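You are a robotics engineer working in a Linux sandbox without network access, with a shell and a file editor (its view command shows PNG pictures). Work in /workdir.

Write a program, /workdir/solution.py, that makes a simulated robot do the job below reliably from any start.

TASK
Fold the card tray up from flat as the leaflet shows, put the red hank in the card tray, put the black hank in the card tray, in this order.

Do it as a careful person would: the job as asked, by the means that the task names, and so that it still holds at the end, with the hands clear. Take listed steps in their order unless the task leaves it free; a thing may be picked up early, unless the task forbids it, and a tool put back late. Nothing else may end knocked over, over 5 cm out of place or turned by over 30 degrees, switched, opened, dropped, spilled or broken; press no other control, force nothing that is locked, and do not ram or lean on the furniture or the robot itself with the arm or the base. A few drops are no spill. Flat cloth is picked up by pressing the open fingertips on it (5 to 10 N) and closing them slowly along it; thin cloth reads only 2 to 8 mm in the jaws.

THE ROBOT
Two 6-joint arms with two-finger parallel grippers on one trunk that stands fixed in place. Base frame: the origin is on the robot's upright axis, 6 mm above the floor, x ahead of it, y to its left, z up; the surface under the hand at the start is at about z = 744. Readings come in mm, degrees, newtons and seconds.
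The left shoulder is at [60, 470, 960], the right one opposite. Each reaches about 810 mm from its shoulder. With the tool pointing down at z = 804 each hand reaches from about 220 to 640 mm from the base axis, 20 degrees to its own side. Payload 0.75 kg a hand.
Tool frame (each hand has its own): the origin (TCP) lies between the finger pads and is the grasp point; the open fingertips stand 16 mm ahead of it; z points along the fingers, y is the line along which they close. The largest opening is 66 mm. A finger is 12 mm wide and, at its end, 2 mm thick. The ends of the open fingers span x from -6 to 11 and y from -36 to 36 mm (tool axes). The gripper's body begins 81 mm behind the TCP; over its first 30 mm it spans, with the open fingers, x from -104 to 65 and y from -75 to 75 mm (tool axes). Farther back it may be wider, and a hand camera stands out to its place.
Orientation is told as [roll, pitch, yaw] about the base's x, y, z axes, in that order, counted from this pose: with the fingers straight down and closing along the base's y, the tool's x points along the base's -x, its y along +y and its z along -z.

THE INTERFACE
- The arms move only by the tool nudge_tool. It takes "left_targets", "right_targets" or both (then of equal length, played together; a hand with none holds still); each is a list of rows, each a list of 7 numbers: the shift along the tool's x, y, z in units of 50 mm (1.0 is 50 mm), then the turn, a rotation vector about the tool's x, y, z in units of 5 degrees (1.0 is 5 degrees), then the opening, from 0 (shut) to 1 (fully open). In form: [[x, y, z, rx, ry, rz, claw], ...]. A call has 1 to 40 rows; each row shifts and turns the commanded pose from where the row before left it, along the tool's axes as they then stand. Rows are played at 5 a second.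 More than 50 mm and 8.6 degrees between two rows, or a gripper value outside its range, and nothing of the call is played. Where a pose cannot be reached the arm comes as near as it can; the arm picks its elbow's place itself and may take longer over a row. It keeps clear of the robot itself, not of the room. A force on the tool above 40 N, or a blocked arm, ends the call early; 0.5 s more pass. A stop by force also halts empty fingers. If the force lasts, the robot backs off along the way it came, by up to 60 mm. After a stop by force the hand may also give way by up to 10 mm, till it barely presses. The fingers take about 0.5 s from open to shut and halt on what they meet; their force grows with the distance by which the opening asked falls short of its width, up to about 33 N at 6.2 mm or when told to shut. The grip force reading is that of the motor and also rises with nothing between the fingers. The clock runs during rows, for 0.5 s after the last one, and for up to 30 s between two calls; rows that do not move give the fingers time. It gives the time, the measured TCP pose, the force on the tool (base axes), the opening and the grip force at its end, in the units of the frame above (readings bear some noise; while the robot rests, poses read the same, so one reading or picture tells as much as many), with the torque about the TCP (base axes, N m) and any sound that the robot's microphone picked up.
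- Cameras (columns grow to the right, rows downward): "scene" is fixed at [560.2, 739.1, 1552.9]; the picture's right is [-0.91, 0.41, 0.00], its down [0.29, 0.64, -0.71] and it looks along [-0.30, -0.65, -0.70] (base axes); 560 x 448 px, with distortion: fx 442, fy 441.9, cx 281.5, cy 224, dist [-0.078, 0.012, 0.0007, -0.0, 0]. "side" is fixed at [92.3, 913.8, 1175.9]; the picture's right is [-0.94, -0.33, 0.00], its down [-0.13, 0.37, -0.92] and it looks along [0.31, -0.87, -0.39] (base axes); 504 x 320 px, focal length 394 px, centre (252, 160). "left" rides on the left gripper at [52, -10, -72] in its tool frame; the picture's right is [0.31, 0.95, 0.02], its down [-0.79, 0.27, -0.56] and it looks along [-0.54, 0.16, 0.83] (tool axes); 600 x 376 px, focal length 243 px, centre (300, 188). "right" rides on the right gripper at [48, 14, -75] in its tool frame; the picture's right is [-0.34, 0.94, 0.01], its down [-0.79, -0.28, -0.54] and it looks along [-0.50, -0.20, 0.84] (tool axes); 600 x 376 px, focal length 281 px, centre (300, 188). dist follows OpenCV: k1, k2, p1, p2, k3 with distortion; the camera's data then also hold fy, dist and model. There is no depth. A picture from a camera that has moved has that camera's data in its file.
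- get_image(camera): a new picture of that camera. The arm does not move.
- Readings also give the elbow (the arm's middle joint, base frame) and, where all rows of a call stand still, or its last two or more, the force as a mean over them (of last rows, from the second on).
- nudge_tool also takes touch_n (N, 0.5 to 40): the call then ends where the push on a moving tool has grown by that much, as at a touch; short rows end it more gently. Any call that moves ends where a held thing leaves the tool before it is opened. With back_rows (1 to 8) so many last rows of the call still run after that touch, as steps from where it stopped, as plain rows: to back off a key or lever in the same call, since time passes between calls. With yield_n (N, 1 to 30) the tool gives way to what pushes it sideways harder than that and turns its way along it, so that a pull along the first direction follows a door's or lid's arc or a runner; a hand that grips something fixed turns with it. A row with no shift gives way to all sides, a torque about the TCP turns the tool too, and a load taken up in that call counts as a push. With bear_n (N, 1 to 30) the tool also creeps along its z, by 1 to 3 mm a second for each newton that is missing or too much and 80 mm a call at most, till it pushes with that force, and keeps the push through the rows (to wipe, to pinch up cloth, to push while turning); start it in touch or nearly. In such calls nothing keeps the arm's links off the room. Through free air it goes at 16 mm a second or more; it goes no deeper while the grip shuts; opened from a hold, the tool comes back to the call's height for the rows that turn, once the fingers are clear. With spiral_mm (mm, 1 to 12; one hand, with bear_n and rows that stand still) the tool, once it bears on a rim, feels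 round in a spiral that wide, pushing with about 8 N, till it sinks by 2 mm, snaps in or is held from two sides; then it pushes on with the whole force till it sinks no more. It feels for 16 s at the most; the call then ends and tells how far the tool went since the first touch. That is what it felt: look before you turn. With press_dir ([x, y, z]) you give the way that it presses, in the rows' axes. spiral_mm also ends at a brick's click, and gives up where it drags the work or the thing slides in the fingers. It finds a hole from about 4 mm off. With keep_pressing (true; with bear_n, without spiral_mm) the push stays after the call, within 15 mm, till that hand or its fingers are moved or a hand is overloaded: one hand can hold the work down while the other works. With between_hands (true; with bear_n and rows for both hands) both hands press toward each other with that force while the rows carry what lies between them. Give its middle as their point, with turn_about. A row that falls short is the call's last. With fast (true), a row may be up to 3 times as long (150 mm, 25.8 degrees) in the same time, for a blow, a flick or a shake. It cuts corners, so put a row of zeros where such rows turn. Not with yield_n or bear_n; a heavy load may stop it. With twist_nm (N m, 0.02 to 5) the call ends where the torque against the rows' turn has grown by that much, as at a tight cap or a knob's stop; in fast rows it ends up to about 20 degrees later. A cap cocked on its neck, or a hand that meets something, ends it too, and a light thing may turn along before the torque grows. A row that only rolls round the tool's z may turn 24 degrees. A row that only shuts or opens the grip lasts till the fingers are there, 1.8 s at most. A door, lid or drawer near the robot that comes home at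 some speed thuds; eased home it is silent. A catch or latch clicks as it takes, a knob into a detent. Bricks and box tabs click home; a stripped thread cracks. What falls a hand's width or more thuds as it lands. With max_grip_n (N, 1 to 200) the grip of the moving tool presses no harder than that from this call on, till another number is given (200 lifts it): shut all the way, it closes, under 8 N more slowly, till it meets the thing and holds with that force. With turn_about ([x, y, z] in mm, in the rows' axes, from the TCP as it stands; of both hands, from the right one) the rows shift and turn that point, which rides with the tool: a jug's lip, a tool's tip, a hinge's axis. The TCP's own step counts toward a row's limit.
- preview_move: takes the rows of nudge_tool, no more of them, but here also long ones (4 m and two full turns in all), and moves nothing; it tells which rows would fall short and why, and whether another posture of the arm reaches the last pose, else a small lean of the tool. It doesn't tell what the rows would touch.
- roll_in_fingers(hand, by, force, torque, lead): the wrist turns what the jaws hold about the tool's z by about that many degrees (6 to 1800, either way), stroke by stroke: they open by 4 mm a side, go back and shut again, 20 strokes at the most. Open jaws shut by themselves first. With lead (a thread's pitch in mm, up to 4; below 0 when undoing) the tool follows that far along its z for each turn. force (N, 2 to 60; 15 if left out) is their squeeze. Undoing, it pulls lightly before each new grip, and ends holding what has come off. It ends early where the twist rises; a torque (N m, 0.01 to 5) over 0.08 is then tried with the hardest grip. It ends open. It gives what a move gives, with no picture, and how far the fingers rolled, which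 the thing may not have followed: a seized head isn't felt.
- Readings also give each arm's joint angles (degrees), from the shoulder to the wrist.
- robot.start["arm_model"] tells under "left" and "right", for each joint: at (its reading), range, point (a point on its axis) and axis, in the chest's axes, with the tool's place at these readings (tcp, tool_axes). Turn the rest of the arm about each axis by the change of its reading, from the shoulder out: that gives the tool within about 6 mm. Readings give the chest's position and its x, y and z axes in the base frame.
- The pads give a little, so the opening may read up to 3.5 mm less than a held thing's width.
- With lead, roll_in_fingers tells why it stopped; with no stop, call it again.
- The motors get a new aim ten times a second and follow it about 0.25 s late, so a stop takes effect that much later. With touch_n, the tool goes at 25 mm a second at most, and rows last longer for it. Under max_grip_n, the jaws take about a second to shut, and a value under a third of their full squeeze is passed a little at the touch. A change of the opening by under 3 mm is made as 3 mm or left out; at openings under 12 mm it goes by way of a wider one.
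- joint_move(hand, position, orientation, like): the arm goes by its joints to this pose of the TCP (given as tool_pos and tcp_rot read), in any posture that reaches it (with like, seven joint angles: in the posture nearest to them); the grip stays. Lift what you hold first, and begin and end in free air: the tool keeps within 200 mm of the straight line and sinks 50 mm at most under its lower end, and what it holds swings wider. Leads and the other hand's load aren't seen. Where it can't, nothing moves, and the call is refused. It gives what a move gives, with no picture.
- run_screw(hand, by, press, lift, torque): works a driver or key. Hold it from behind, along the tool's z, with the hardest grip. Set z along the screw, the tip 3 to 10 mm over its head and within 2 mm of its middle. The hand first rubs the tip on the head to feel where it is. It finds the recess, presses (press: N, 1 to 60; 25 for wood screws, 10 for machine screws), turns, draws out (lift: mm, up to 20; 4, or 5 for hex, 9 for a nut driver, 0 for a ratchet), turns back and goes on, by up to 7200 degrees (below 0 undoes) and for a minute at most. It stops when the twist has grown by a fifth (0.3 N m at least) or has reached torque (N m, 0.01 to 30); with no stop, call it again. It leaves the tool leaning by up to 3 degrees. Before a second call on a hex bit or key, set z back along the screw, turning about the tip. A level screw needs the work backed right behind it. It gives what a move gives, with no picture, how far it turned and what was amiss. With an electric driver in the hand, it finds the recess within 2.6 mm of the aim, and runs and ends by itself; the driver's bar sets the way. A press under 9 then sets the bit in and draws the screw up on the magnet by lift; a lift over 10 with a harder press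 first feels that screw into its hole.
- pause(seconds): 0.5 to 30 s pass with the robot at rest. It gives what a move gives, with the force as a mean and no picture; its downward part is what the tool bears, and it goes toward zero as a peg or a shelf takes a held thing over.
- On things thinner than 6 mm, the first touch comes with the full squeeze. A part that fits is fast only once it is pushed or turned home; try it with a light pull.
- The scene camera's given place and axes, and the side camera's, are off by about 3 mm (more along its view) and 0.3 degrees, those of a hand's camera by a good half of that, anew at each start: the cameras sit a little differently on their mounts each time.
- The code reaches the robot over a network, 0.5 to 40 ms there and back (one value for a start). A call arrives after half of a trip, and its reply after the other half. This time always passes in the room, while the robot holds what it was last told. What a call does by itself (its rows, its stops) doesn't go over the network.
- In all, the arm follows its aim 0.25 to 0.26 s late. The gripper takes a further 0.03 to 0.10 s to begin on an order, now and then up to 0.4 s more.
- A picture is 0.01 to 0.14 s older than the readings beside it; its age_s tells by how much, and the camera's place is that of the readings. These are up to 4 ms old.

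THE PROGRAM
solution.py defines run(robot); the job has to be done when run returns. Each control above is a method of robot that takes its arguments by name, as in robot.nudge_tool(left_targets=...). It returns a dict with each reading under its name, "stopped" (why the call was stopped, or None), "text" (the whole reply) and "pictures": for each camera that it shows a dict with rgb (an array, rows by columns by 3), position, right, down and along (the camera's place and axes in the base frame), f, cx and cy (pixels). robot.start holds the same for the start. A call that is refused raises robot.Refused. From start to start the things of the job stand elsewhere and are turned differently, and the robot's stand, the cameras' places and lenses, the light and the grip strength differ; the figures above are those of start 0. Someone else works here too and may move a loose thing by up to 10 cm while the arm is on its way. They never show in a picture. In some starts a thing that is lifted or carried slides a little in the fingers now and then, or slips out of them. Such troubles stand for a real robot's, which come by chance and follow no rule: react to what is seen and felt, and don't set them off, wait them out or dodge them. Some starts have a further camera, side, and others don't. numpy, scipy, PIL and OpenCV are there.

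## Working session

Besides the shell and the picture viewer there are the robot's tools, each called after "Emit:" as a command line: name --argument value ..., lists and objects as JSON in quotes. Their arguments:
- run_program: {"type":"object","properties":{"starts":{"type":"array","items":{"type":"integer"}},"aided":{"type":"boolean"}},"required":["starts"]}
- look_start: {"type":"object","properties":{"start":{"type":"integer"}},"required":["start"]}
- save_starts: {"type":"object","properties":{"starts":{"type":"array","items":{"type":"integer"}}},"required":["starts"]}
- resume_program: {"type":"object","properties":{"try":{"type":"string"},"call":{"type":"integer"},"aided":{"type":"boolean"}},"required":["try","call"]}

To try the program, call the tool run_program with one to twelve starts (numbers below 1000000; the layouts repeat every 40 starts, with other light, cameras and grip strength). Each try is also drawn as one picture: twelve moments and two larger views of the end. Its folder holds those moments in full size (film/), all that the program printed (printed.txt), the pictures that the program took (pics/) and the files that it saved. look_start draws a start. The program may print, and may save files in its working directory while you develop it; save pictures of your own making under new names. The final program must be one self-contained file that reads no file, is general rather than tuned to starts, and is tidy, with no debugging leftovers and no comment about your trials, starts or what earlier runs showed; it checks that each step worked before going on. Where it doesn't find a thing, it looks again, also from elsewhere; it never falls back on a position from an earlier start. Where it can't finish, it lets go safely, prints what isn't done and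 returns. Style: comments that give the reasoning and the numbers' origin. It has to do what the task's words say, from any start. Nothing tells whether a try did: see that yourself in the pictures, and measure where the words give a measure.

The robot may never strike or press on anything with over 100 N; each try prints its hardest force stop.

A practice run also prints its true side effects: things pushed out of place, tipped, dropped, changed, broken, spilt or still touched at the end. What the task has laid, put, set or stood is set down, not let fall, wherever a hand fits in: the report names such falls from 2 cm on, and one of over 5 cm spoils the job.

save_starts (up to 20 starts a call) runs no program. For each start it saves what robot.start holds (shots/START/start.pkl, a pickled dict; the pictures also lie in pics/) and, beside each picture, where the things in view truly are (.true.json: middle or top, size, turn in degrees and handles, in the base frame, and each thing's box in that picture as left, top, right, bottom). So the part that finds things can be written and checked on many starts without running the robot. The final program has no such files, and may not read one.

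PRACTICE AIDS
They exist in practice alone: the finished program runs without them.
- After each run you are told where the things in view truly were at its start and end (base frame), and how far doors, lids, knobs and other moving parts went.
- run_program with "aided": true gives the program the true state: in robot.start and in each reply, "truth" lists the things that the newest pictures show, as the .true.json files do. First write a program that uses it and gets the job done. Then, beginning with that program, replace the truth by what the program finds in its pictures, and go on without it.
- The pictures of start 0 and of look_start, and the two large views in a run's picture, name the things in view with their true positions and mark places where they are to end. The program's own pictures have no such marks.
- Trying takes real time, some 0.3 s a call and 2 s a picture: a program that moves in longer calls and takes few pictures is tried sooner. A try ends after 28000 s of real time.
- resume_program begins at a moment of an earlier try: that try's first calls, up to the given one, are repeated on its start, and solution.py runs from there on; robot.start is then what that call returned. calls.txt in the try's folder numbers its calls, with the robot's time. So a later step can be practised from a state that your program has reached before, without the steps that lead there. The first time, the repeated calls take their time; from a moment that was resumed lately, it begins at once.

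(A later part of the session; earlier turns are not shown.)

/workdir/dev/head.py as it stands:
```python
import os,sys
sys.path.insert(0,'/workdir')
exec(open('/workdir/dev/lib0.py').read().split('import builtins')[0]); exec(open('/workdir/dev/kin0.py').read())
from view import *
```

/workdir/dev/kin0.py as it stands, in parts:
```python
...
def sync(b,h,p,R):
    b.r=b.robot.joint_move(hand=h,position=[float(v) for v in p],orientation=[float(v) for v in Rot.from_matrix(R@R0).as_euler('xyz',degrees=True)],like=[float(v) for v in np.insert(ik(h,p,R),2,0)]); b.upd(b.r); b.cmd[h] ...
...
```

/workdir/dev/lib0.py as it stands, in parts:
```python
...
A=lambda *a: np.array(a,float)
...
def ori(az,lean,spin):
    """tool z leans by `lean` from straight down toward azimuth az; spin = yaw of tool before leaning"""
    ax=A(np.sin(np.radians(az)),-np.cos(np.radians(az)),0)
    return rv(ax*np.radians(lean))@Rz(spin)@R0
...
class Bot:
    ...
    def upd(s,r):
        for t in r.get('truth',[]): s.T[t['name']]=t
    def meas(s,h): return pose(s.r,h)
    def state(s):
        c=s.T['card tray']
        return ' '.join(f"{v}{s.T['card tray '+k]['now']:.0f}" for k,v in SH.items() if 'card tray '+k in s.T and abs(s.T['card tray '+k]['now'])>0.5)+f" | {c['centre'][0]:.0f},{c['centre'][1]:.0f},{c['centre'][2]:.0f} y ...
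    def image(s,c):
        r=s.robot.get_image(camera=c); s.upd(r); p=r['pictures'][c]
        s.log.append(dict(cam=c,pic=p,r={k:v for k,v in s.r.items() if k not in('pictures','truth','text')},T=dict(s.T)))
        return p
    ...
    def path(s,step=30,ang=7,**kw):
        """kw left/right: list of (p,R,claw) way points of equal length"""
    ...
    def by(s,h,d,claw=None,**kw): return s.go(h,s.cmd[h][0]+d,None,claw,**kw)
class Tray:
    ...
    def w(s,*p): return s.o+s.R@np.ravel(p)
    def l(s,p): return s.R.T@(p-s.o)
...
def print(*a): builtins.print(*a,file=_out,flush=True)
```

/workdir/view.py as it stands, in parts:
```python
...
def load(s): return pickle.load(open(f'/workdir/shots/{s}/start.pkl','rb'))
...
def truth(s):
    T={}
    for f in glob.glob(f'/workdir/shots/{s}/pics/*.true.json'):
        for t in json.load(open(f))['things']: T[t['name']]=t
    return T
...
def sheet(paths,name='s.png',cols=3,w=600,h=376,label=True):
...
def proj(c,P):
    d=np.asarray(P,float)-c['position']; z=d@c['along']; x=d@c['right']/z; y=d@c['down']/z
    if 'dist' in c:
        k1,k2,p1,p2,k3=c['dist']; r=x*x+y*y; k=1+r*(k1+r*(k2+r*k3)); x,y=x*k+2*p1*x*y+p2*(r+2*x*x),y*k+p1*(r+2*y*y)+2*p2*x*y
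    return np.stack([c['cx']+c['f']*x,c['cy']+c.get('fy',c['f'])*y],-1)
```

```bash
cd /workdir && cat > dev/e5.py <<'E'
def go(b,robot):
    b.image('scene'); b.image('side')
    t=Tray(b.T)
    RL=t.R@ori(-55,30,0); tipL=A(2.5,0,16); tipR=tipL
    RR=t.R@ori(80,40,90)
    b.path(left=[(b.cmd['left'][0]+A(0,0,50),b.cmd['left'][1],0)],right=[(b.cmd['right'][0]+A(0,-70,15),b.cmd['right'][1],0)])
    b.by('right',A(0,-20,60))
    sync(b,'left',t.w(-20,70,25)-RL@tipL,RL)
    sync(b,'right',t.w(0,-235,50)-RR@tipR,RR)
    def tip(): p,R=b.meas('right'); return t.l(p+R@tipR)
    def show(tag): print(tag,b.r['time'],'tip',tip()[1:],'F',(t.R.T@b.r['right_wrist_force']).round(),b.state())
    def wait(s): b.r=robot.pause(seconds=s); b.upd(b.r); show('   wait')
    b.by('left',A(0,0,-60),step=3,touch_n=5)
    b.path(left=[(*b.cmd['left'],0)]*10,bear_n=15,keep_pressing=True,press_dir=list(RL.T@A(0,0,-1)))
    def to(y,z): b.go('right',t.w(0,y,z)-RR@tipR,RR,step=8)
    def arc(a0,a1,r0,r1):
        b.path(right=[(t.w(0,-t.L/2-r*np.cos(np.radians(a)),8+r*np.sin(np.radians(a)))-RR@tipR,RR,0) for a,r in zip(np.linspace(a0,a1,8),np.linspace(r0,r1,8))],step=12)
    to(-235,30); to(-180,35); show('under'); arc(25,60,85,60); show('60')
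    for a,w in[(100,0),(100,20),(100,30),(130,0),(130,20),(160,0),(180,0),(180,20)]:
        arc(70,a,50,45); show(('push',a))
        if w: wait(w)
        arc(a,20,45,60); show('   free')
    wait(5); wait(30)
    b.image('side')
E
cat dev/lib0.py dev/kin0.py dev/e5.py > solution.py; for g in egl osmesa; do MUJOCO_GL=$g timeout 30 python3 -c "
import mujoco
m=mujoco.MjModel.from_xml_string('<mujoco><worldbody><geom size=\"1\"/></worldbody></mujoco>'); r=mujoco.Renderer(m,100,100); print('ok')" 2>&1 | tail -1; done
```

```text
AttributeError: 'NoneType' object has no attribute 'eglQueryString'
AttributeError: 'NoneType' object has no attribute 'glGetError'
```

Emit:
resume_program --try "014_start0" --call 39 --aided true

```text
start 0: the program ran to its end; ended at 257 s after 34 calls; force stops 1, the hardest at 40 N; side effects: lead tray right inner is still touched; lead tray hangs over the edge; picture: runs/015_start0/film.png
truly, at the start (base frame, mm): card tray middle [456.0, -8.0, 746.0], turned -98.0 degrees; red hank middle [319.0, 414.0, 756.0], turned -129.0 degrees; card tray inside top [460.0, -9.0, 747.0], turned -98.0 degrees; black hank middle [429.0, -391.0, 756.0], turned -161.0 degrees; card tray left front ear middle [376.0, 134.0, 746.0], turned to 0.0 degrees (shut 90.0, open 0.0); card tray left inner wall middle [482.0, 181.0, 746.0], turned to 0.0 degrees (shut 90.0, open 0.0); card tray left wall top middle [478.0, 151.0, 746.0], turned to 0.0 degrees (shut 90.0, open 0.0); card tray left outer wall middle [473.0, 120.0, 746.0], turned to 0.0 degrees (shut 90.0, open 0.0); card tray front wall middle [357.0, 5.0, 746.0], turned to 0.0 degrees (shut 90.0, open 0.0); card tray right front ear middle [340.0, -124.0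, 746.0], turned to 0.0 degrees (shut 90.0, open 0.0); card tray left back ear middle [571.0, 108.0, 746.0], turned to 0.0 degrees (shut 90.0, open 0.0); card tray right outer wall middle [438.0, -137.0, 746.0], turned to 0.0 degrees (shut 90.0, open 0.0); card tray right wall top middle [434.0, -168.0, 746.0], turned to 0.0 degrees (shut 90.0, open 0.0); card tray right inner wall middle [430.0, -198.0, 746.0], turned to 0.0 degrees (shut 90.0, open 0.0); card tray back wall middle [555.0, -22.0, 746.0], turned to 0.0 degrees (shut 90.0, open 0.0); card tray right back ear middle [536.0, -151.0, 746.0], turned to 0.0 degrees (shut 90.0, open 0.0)
truly, at the end (base frame, mm): card tray middle [290.0, -93.0, 746.0], turned -18.0 degrees; red hank middle [319.0, 414.0, 756.0], turned -129.0 degrees; card tray inside top [291.0, -89.0, 748.0], turned -18.0 degrees; black hank middle [429.0, -391.0, 756.0], turned -161.0 degrees; card tray right inner wall middle [443.0, -143.0, 776.0], turned to 81.3 degrees (shut 90.0, open 0.0); card tray right wall top middle [443.0, -143.0, 748.0], turned to 13.4 degrees (shut 90.0, open 0.0); card tray right outer wall middle [413.0, -133.0, 746.0], turned to 0.7 degrees (shut 90.0, open 0.0); card tray right front ear middle [383.0, -227.0, 746.0], turned to 0.3 degrees (shut 90.0, open 0.0); card tray right back ear middle [445.0, -40.0, 747.0], turned to 0.6 degrees (shut 90.0, open 0.0); card tray back wall middle [321.0, 2.0, 747.0], turned to 0.7 degrees (shut 90.0, open 0.0); card tray front wall middle [259.0, -188.0, 746.0], turned to 1.0 degrees (shut 90.0, open 0.0); card tray left back ear middle [197.0, 41.0, 748.0], turned to 1.3 degrees (shut 90.0, open 0.0); leaflet middle [734.0, -10.0, 877.0], turned -93.0 degrees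; card tray left outer wall middle [167.0, -52.0, 746.0], turned to -0.8 degrees (shut 90.0, open 0.0); card tray left front ear middle [135.0, -146.0, 746.0], turned to 0.5 degrees (shut 90.0, open 0.0); card tray left wall top middle [137.0, -43.0, 745.0], turned to -0.6 degrees (shut 90.0, open 0.0)
truly, parts that move: card tray left front ear turns from 90 (shut) to 0 (open) degrees: 0 at the start, 0 to 4.5 on the way, 0.5 at the end; card tray left inner wall turns from 90 (shut) to 0 (open) degrees: 0 at the start, 0 to 4.6 on the way, 4.6 at the end; card tray left wall top turns from 90 (shut) to 0 (open) degrees: 0 at the start, -2.2 to 5.4 on the way, -0.6 at the end; card tray left outer wall turns from 90 (shut) to 0 (open) degrees: 0 at the start, -5.1 to 6.4 on the way, -0.8 at the end; card tray front wall turns from 90 (shut) to 0 (open) degrees: 0 at the start, 0 to 7.9 on the way, 1 at the end; card tray right front ear turns from 90 (shut) to 0 (open) degrees: 0 at the start, 0 to 0.4 on the way, 0.3 at the end; card tray left back ear turns from 90 (shut) to 0 (open) degrees: 0 at the start, 0 to 12.4 on the way, 1.3 at the end; card tray right outer wall turns from 90 (shut) to 0 (open) degrees: 0 at the start, -3 to 18.6 on the way, 0.7 at the end
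```

```bash
cd /workdir && cat $(ls -d runs/* | tail -1)/out.txt | cut -c1-250
```

```text
under 78.6 tip [-182.3   47.8] F [-2. -4.  3.] F1 B1 lf1 Lo-2 Lt-2 Li5 Rt17 Ri78 | 280,-131,746 y-16 t0
60 80.7 tip [-132.5   72.4] F [-2. -3.  1.] F1 B1 lf1 Lo-1 Lt-1 Li5 Ro10 Rt15 Ri66 | 295,-79,751 y-17 t4
('push', 100) 83.0 tip [-94.7  64.7] F [-1. -3.  1.] F1 B1 lf1 Lo-1 Lt-1 Li5 Ro10 Rt15 Ri68 | 306,-42,749 y-17 t2
   free 85.2 tip [-146.8   47.5] F [2. 4. 5.] F1 B1 lf1 Lo-2 Lt-2 Li5 Rt15 Ri80 | 291,-89,746 y-18 t0
('push', 100) 87.9 tip [-95.2  64.8] F [-2. -3.  2.] F1 B1 lf1 lb1 Lo-1 Lt-1 Li5 Ro9 Rt15 Ri70 | 306,-44,750 y-16 t2
   wait 108.4 tip [-95.1  64.6] F [-1. -3.  1.] F1 B1 lf1 lb1 Lo-1 Lt-1 Li5 Ro9 Rt15 Ri70 | 306,-43,750 y-16 t2
   free 110.5 tip [-147.1   47.2] F [2. 5. 5.] F1 B1 lf1 lb1 Lo-1 Lt-1 Li5 Rt15 Ri80 | 290,-90,746 y-18 t0
('push', 100) 113.2 tip [-95.1  65.1] F [-3. -4.  1.] F1 B1 lf1 lb1 Lt-1 Li5 Ro9 Rt15 Ri70 | 306,-43,750 y-17 t2
   wait 143.7 tip [-95.   65.1] F [-3. -3.  2.] F1 B1 lf1 lb1 Lt-1 Li5 Ro9 Rt15 Ri70 | 306,-43,750 y-17 t2
   free 145.8 tip [-147.4   47.1] F [1. 5. 6.] F1 B1 lf1 lb1 Lo-1 Lt-1 Li5 Rt14 Ri81 | 290,-90,746 y-18 t0
('push', 130) 148.5 tip [-72.6  55.9] F [-3. -3.  1.] F1 B1 lf1 lb1 Lo-1 Lt-1 Li5 Ro9 Rt15 Ri71 | 311,-19,746 y-17 t0
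   free 152.1 tip [-148.9   47.9] F [1. 1. 5.] F1 B1 lf1 lb1 Lo-1 Lt-1 Li5 Rt16 Ri79 | 290,-91,747 y-18 t1
('push', 130) 154.8 tip [-74.2  56.2] F [-3. -3.  1.] F1 B1 lf1 lb1 Lo-1 Lt-1 Li5 Ro9 Rt15 Ri71 | 311,-22,746 y-17 t0
   wait 175.3 tip [-73.7  55.7] F [-2. -3.  2.] F1 B1 lf1 lb1 Lo-1 Lt-1 Li5 Ro9 Rt15 Ri71 | 311,-21,746 y-17 t0
   free 178.8 tip [-148.4   47.7] F [1. 2. 5.] F1 B1 lf1 lb1 Lo-1 Lt-1 Li5 Rt16 Ri80 | 290,-90,747 y-18 t1
('push', 160) 181.5 tip [-60.9  44.1] F [ -7. -12.  13.] F1 B1 lf1 lb1 Lo-1 Lt-1 Li5 Rt10 Ri85 | 314,-8,746 y-17 t0
   free 185.0 tip [-149.1   48.5] F [-0.  1.  3.] F1 B1 lf1 lb1 Lo-1 Lt-1 Li5 Ro1 Rt15 Ri80 | 290,-91,746 y-19 t1
('push', 180) 189.1 tip [-58.3  43.1] F [-12. -24.  27.] F1 B1 lf1 lb1 Lo-1 Lt-1 Li5 Ri91 | 319,-13,746 y-15 t0
   free 192.6 tip [-149.8   47.4] F [2. 2. 2.] F1 B1 lf1 lb1 rb1 Lo-1 Lt-1 Li5 Rt14 Ri81 | 290,-92,746 y-18 t1
('push', 180) 196.8 tip [-58.3  42.8] F [-10. -21.  25.] F1 B1 lf1 lb1 rb1 Lo-1 Lt-1 Li5 Ri91 | 319,-12,746 y-15 t0
   wait 217.2 tip [-57.9  42.8] F [-10. -19.  23.] F1 lf1 lb1 rb1 Lo-1 Lt-1 Li5 Ri91 | 319,-13,746 y-15 t0
   free 220.8 tip [-149.2   48.3] F [-0.  2.  3.] F1 B1 lf1 lb1 rb1 Lo-1 Lt-1 Li5 Ro1 Rt13 Ri81 | 291,-91,747 y-18 t1
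   wait 226.3 tip [-149.4   48.1] F [1. 2. 3.] F1 B1 lf1 lb1 rb1 Lo-1 Lt-1 Li5 Ro1 Rt13 Ri81 | 290,-92,747 y-18 t1
   wait 256.8 tip [-149.7   47.5] F [1. 1. 2.] F1 B1 lb1 rb1 Lo-1 Lt-1 Li5 Ro1 Rt13 Ri81 | 290,-93,746 y-18 t0
```

```bash
cd /workdir && tail -6 runs/014_start0/calls.txt
```

```text
88 135.2 s nudge_tool
89 136.8 s nudge_tool
90 139.3 s pause
91 149.8 s pause
92 180.3 s pause
93 180.3 s get_image
```

Emit:
resume_program --try "014_start0" --call 89 --aided true

```text
start 0: the program ran to its end; ended at 328 s after 34 calls; force stops 2, the hardest at 41 N; side effects: lead tray is still touched; picture: runs/016_start0/film.png
truly, at the start (base frame, mm): card tray middle [456.0, -8.0, 746.0], turned -98.0 degrees; red hank middle [319.0, 414.0, 756.0], turned -129.0 degrees; card tray inside top [460.0, -9.0, 747.0], turned -98.0 degrees; black hank middle [429.0, -391.0, 756.0], turned -161.0 degrees; card tray left front ear middle [376.0, 134.0, 746.0], turned to 0.0 degrees (shut 90.0, open 0.0); card tray left inner wall middle [482.0, 181.0, 746.0], turned to 0.0 degrees (shut 90.0, open 0.0); card tray left wall top middle [478.0, 151.0, 746.0], turned to 0.0 degrees (shut 90.0, open 0.0); card tray left outer wall middle [473.0, 120.0, 746.0], turned to 0.0 degrees (shut 90.0, open 0.0); card tray front wall middle [357.0, 5.0, 746.0], turned to 0.0 degrees (shut 90.0, open 0.0); card tray right front ear middle [340.0, -124.0, 746.0], turned to 0.0 degrees (shut 90.0, open 0.0); card tray left back ear middle [571.0, 108.0, 746.0], turned to 0.0 degrees (shut 90.0, open 0.0); card tray right outer wall middle [438.0, -137.0, 746.0], turned to 0.0 degrees (shut 90.0, open 0.0); card tray right wall top middle [434.0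, -168.0, 746.0], turned to 0.0 degrees (shut 90.0, open 0.0); card tray right inner wall middle [430.0, -198.0, 746.0], turned to 0.0 degrees (shut 90.0, open 0.0); card tray back wall middle [555.0, -22.0, 746.0], turned to 0.0 degrees (shut 90.0, open 0.0); card tray right back ear middle [536.0, -151.0, 746.0], turned to 0.0 degrees (shut 90.0, open 0.0)
truly, at the end (base frame, mm): card tray middle [522.0, 133.0, 746.0], turned -91.0 degrees; red hank middle [319.0, 414.0, 756.0], turned -129.0 degrees; card tray inside top [527.0, 133.0, 747.0], turned -91.0 degrees; black hank middle [429.0, -391.0, 756.0], turned -161.0 degrees; card tray left outer wall middle [525.0, 263.0, 746.0], turned to 0.1 degrees (shut 90.0, open 0.0); card tray right outer wall middle [520.0, 28.0, 774.0], turned to 83.1 degrees (shut 90.0, open 0.0); card tray right wall top middle [520.0, 24.0, 805.0], turned to -3.4 degrees (shut 90.0, open 0.0); card tray left wall top middle [526.0, 294.0, 746.0], turned to 0.1 degrees (shut 90.0, open 0.0); card tray right inner wall middle [520.0, 12.0, 832.0], turned to -16.0 degrees (shut 90.0, open 0.0); card tray right front ear middle [421.0, 5.0, 746.0], turned to 0.6 degrees (shut 90.0, open 0.0); card tray left front ear middle [427.0, 266.0, 746.0], turned to 0.6 degrees (shut 90.0, open 0.0); card tray front wall middle [423.0, 135.0, 746.0], turned to -0.0 degrees (shut 90.0, open 0.0); card tray left inner wall middle [526.0, 325.0, 746.0], turned to 0.0 degrees (shut 90.0, open 0.0); card tray left back ear middle [624.0, 262.0, 746.0], turned to 0.4 degrees (shut 90.0, open 0.0); card tray right back ear middle [618.0, 1.0, 746.0], turned to 0.3 degrees (shut 90.0, open 0.0); card tray back wall middle [622.0, 131.0, 746.0],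 turned to -0.0 degrees (shut 90.0, open 0.0)
truly, parts that move: card tray left front ear turns from 90 (shut) to 0 (open) degrees: 0 at the start, 0 to 0.8 on the way, 0.6 at the end; card tray left inner wall turns from 90 (shut) to 0 (open) degrees: 0 at the start, 0 to 0 on the way, 0 at the end; card tray left wall top turns from 90 (shut) to 0 (open) degrees: 0 at the start, 0 to 0.1 on the way, 0.1 at the end; card tray left outer wall turns from 90 (shut) to 0 (open) degrees: 0 at the start, 0 to 0.6 on the way, 0.1 at the end; card tray front wall turns from 90 (shut) to 0 (open) degrees: 0 at the start, 0 to 0.1 on the way, -0 at the end; card tray right front ear turns from 90 (shut) to 0 (open) degrees: 0 at the start, 0 to 0.7 on the way, 0.6 at the end; card tray left back ear turns from 90 (shut) to 0 (open) degrees: 0 at the start, 0 to 0.8 on the way, 0.4 at the end; card tray right outer wall turns from 90 (shut) to 0 (open) degrees: 0 at the start, 0 to 142.1 on the way, 83.1 at the end
```

```bash
cd /workdir && cat $(ls -d runs/* | tail -1)/out.txt | cut -c1-250
```

```text
under 149.2 tip [-189.6   29. ] F [-3. -3.  2.] lf1 Ro47 Rt-4 Ri-17 | 507,119,746 y-96 t0
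60 151.3 tip [-141.4   51.9] F [-4. -4.  1.] lf1 Ro74 Rt-2 Ri-14 | 508,119,746 y-96 t0
('push', 100) 153.6 tip [-108.4   42.2] F [-4. -6.  1.] lf1 Ro95 Rt-3 Ri-16 | 508,119,746 y-96 t0
   free 155.7 tip [-164.1    9.6] F [ 4.  3. -2.] lf1 Ro55 Rt-3 Ri-15 | 508,119,746 y-96 t0
('push', 100) 158.4 tip [-107.   43.] F [-4. -6.  2.] lf1 Ro97 Rt-3 Ri-16 | 508,119,746 y-96 t0
   wait 178.9 tip [-106.5   43.1] F [-3. -6.  1.] lf1 Ro98 Rt-3 Ri-16 | 508,119,746 y-96 t0
   free 181.0 tip [-164.5   11. ] F [ 4.  4. -2.] lf1 Ro56 Rt-3 Ri-16 | 508,119,746 y-96 t0
('push', 100) 183.7 tip [-106.    43.7] F [-5. -6.  1.] lf1 Ro98 Rt-3 Ri-16 | 508,119,746 y-96 t0
   wait 214.2 tip [-105.9   43.8] F [-4. -6.  1.] lf1 Ro98 Rt-3 Ri-16 | 508,119,746 y-96 t0
   free 216.3 tip [-165.2    9.7] F [ 4.  4. -1.] lf1 Ro56 Rt-3 Ri-16 | 508,119,746 y-96 t0
('push', 130) 219.1 tip [-83.9  35.8] F [-4. -6.  2.] lf1 Ro129 Rt-3 Ri-16 | 509,119,746 y-96 t0
   free 222.6 tip [-162.9   13.5] F [ 3.  3. -2.] lf1 Ro64 Rt-3 Ri-16 | 509,119,746 y-96 t0
('push', 130) 225.3 tip [-82.8  36. ] F [-4. -6.  1.] lf1 Ro130 Rt-3 Ri-16 | 509,119,746 y-96 t0
   wait 245.8 tip [-82.7  35.9] F [-4. -6.  2.] lf1 Ro130 Rt-3 Ri-16 | 509,119,746 y-96 t0
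   free 249.3 tip [-163.6   12.6] F [ 4.  3. -2.] lf1 Ro76 Rt-3 Ri-16 | 509,119,746 y-96 t0
('push', 160) 252.0 tip [-70.7  30.2] F [-13. -23.  18.] lf1 rf1 Ro142 Rt-3 Ri-16 | 512,122,746 y-95 t0
   free 255.5 tip [-163.5   13.4] F [ 2.  3. -1.] lf1 rf1 Ro80 Rt-3 Ri-16 | 512,122,746 y-95 t0
   STOP stopped in row 18 (right hand): the force on the tool passed its limit at 41 N (the readings are from after the stop); the commanded pose is now the measured one
('push', 180) 259.7 tip [-65.9  30.6] F [ 0. -1.  5.] lf1 rf1 Ro141 Rt-3 Ri-16 | 519,128,746 y-92 t0
   free 263.4 tip [-165.2   23.6] F [ 3.  3. -1.] lf1 rf1 Ro82 Rt-3 Ri-16 | 521,130,746 y-92 t0
('push', 180) 267.6 tip [-64.3  27.2] F [-10. -15.  17.] lf1 rf1 Ro142 Rt-3 Ri-16 | 522,133,746 y-91 t0
   wait 288.1 tip [-63.8  27.3] F [ -9. -13.  15.] lf1 rf1 Ro141 Rt-3 Ri-16 | 522,133,746 y-91 t0
   free 291.6 tip [-163.5   23. ] F [ 3.  3. -2.] lf1 rf1 Ro83 Rt-3 Ri-16 | 522,133,746 y-91 t0
   wait 297.1 tip [-163.7   22.7] F [ 3.  3. -2.] lf1 rf1 Ro83 Rt-3 Ri-16 | 522,133,746 y-91 t0
   wait 327.6 tip [-163.7   22.7] F [ 4.  2. -1.] lf1 rf1 Ro83 Rt-3 Ri-16 | 522,133,746 y-91 t0
```

```bash
cd /workdir
cat > tmp/a.py <<'E'
exec(open('/workdir/dev/head.py').read())
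out=[]
for s,c in [(0,'right'),(2,'scene'),(7,'scene'),(4,'left')]:
    d=load(s); t=Tray(truth(s)); print(s,t.L,t.W,t.H)
    k=2; X,Y=np.meshgrid(np.arange(150,-150,-1/k),np.arange(250,-250,-1/k),indexing='ij')
    m=proj(d['pictures'][c],np.stack([X,Y,X*0+3],-1)@t.R.T+t.o).astype(np.float32)
    out.append(cv2.remap(d['pictures'][c]['rgb'],m[...,0],m[...,1],cv2.INTER_CUBIC))
sheet(out,cols=2,w=1000,h=600)
E
python3 tmp/a.py
```

```text
0 203.0 144.0 56.43580423808985
2 199.0 156.0 54.12947441089743
7 227.0 153.0 62.39390995922599
4 209.0 156.0 62.81719509815764
```

View /workdir/tmp/s.png

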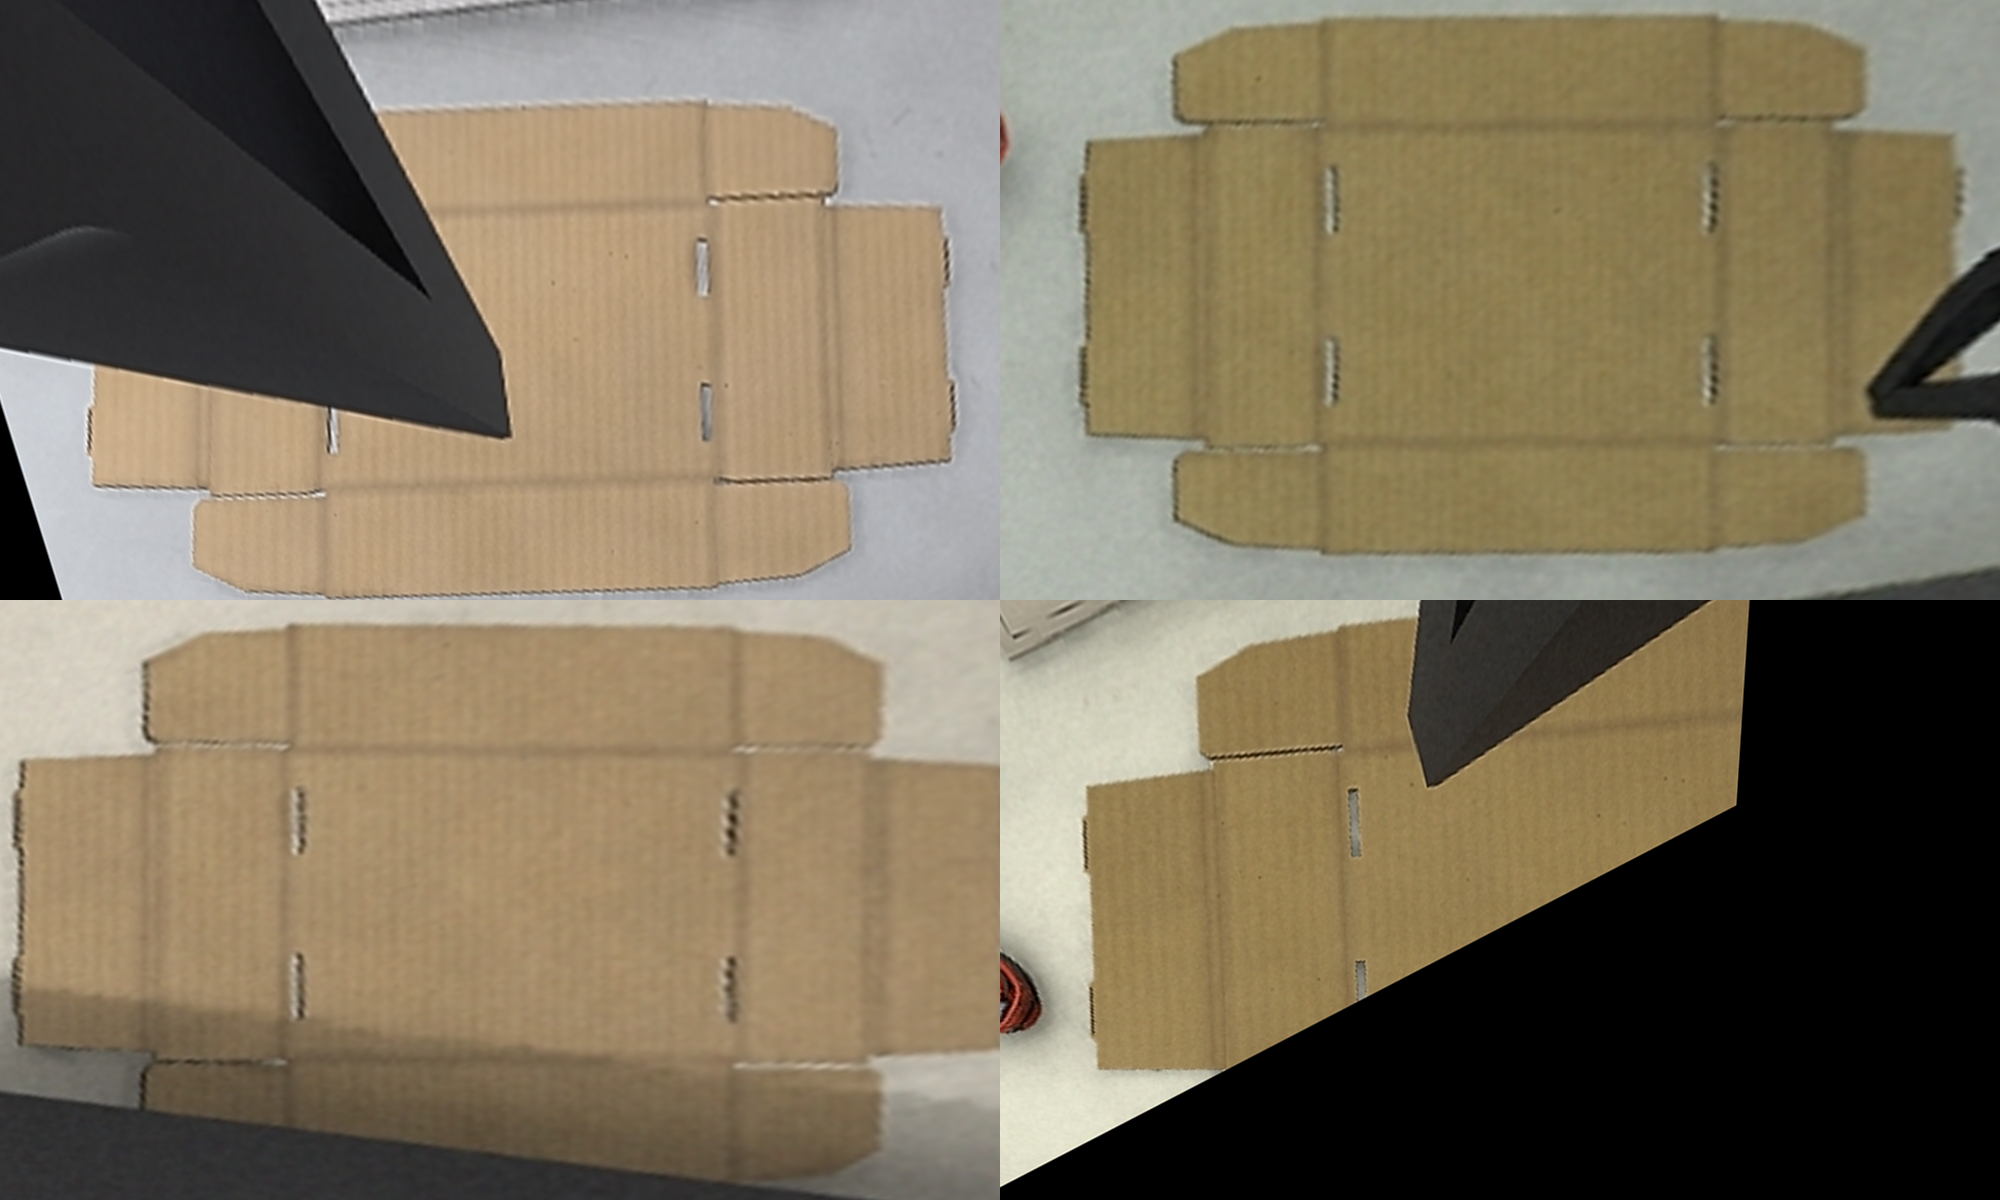

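Emit:
save_starts --starts '[40,41,47,64,69,80]'

```text
shots/40: start.pkl, pics/000_scene.true.json, pics/000_right.true.json, pics/000_left.true.json, pics/000_side.true.json
shots/41: start.pkl, pics/000_scene.true.json, pics/000_right.true.json, pics/000_left.true.json, pics/000_side.true.json
shots/47: start.pkl, pics/000_scene.true.json, pics/000_right.true.json, pics/000_left.true.json, pics/000_side.true.json
shots/64: start.pkl, pics/000_scene.true.json, pics/000_right.true.json, pics/000_left.true.json, pics/000_side.true.json
shots/69: start.pkl, pics/000_scene.true.json, pics/000_right.true.json, pics/000_left.true.json, pics/000_side.true.json
shots/80: start.pkl, pics/000_scene.true.json, pics/000_right.true.json, pics/000_left.true.json, pics/000_side.true.json
```

```bash
cd /workdir && ls dev runs shots | head -120 && cat view.py && cat dev/head.py
```

```text
dev:
e1.py
e2.py
e3.py
e4.py
e5.py
head.py
kin0.py
lib0.py

runs:
003_start0
004_start0
005_start0
006_start0
007_start0
008_start0
009_start0
010_start0
011_start0
012_start0
013_start0
014_start0
015_start0
016_start0

shots:
0
1
10
11
12
13
14
15
16
17
18
19
2
20
21
22
23
24
25
26
27
28
29
3
30
31
32
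33
34
35
36
37
38
39
4
40
41
47
5
6
64
69
7
8
80
9
import sys,pickle,cv2,numpy as np
def load(s): return pickle.load(open(f'/workdir/shots/{s}/start.pkl','rb'))
def save(name,rgb,scale=1):
    if scale!=1: rgb=cv2.resize(rgb,None,fx=scale,fy=scale,interpolation=cv2.INTER_CUBIC)
    cv2.imwrite('/workdir/tmp/'+name,rgb[...,::-1])
import json,glob
def truth(s):
    T={}
    for f in glob.glob(f'/workdir/shots/{s}/pics/*.true.json'):
        for t in json.load(open(f))['things']: T[t['name']]=t
    return T
def pic(path):
    d=json.load(open(path.replace('.png','.json')))
    d={k:(np.array(v) if isinstance(v,list) else v) for k,v in d.items()}
    d['rgb']=cv2.imread(path)[...,::-1].copy(); return d
def sheet(paths,name='s.png',cols=3,w=600,h=376,label=True):
    ims=[]
    for p in paths:
        im=cv2.imread(p)[...,::-1].copy() if isinstance(p,str) else p
        k=min(w/im.shape[1],h/im.shape[0]); im=cv2.resize(im,None,fx=k,fy=k,interpolation=cv2.INTER_CUBIC if k>1 else cv2.INTER_AREA)
        c=np.zeros((h,w,3),np.uint8); c[:im.shape[0],:im.shape[1]]=im[:h,:w]
        if isinstance(p,str) and label: cv2.putText(c,p.split('/')[-1][:-4],(4,16),0,0.55,(255,255,0),1,cv2.LINE_AA)
        ims.append(c)
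    while len(ims)%cols: ims.append(np.zeros((h,w,3),np.uint8))
    save(name,np.vstack([np.hstack(ims[i:i+cols]) for i in range(0,len(ims),cols)]))
if __name__=='__main__':
    a=sys.argv[1:]
    sheet(a[3:],cols=int(a[0]),w=int(a[1]),h=int(a[2]))
def proj(c,P):
    d=np.asarray(P,float)-c['position']; z=d@c['along']; x=d@c['right']/z; y=d@c['down']/z
    if 'dist' in c:
        k1,k2,p1,p2,k3=c['dist']; r=x*x+y*y; k=1+r*(k1+r*(k2+r*k3)); x,y=x*k+2*p1*x*y+p2*(r+2*x*x),y*k+p1*(r+2*y*y)+2*p2*x*y
    return np.stack([c['cx']+c['f']*x,c['cy']+c.get('fy',c['f'])*y],-1)
import os,sys
sys.path.insert(0,'/workdir')
exec(open('/workdir/dev/lib0.py').read().split('import builtins')[0]); exec(open('/workdir/dev/kin0.py').read())
from view import *
```

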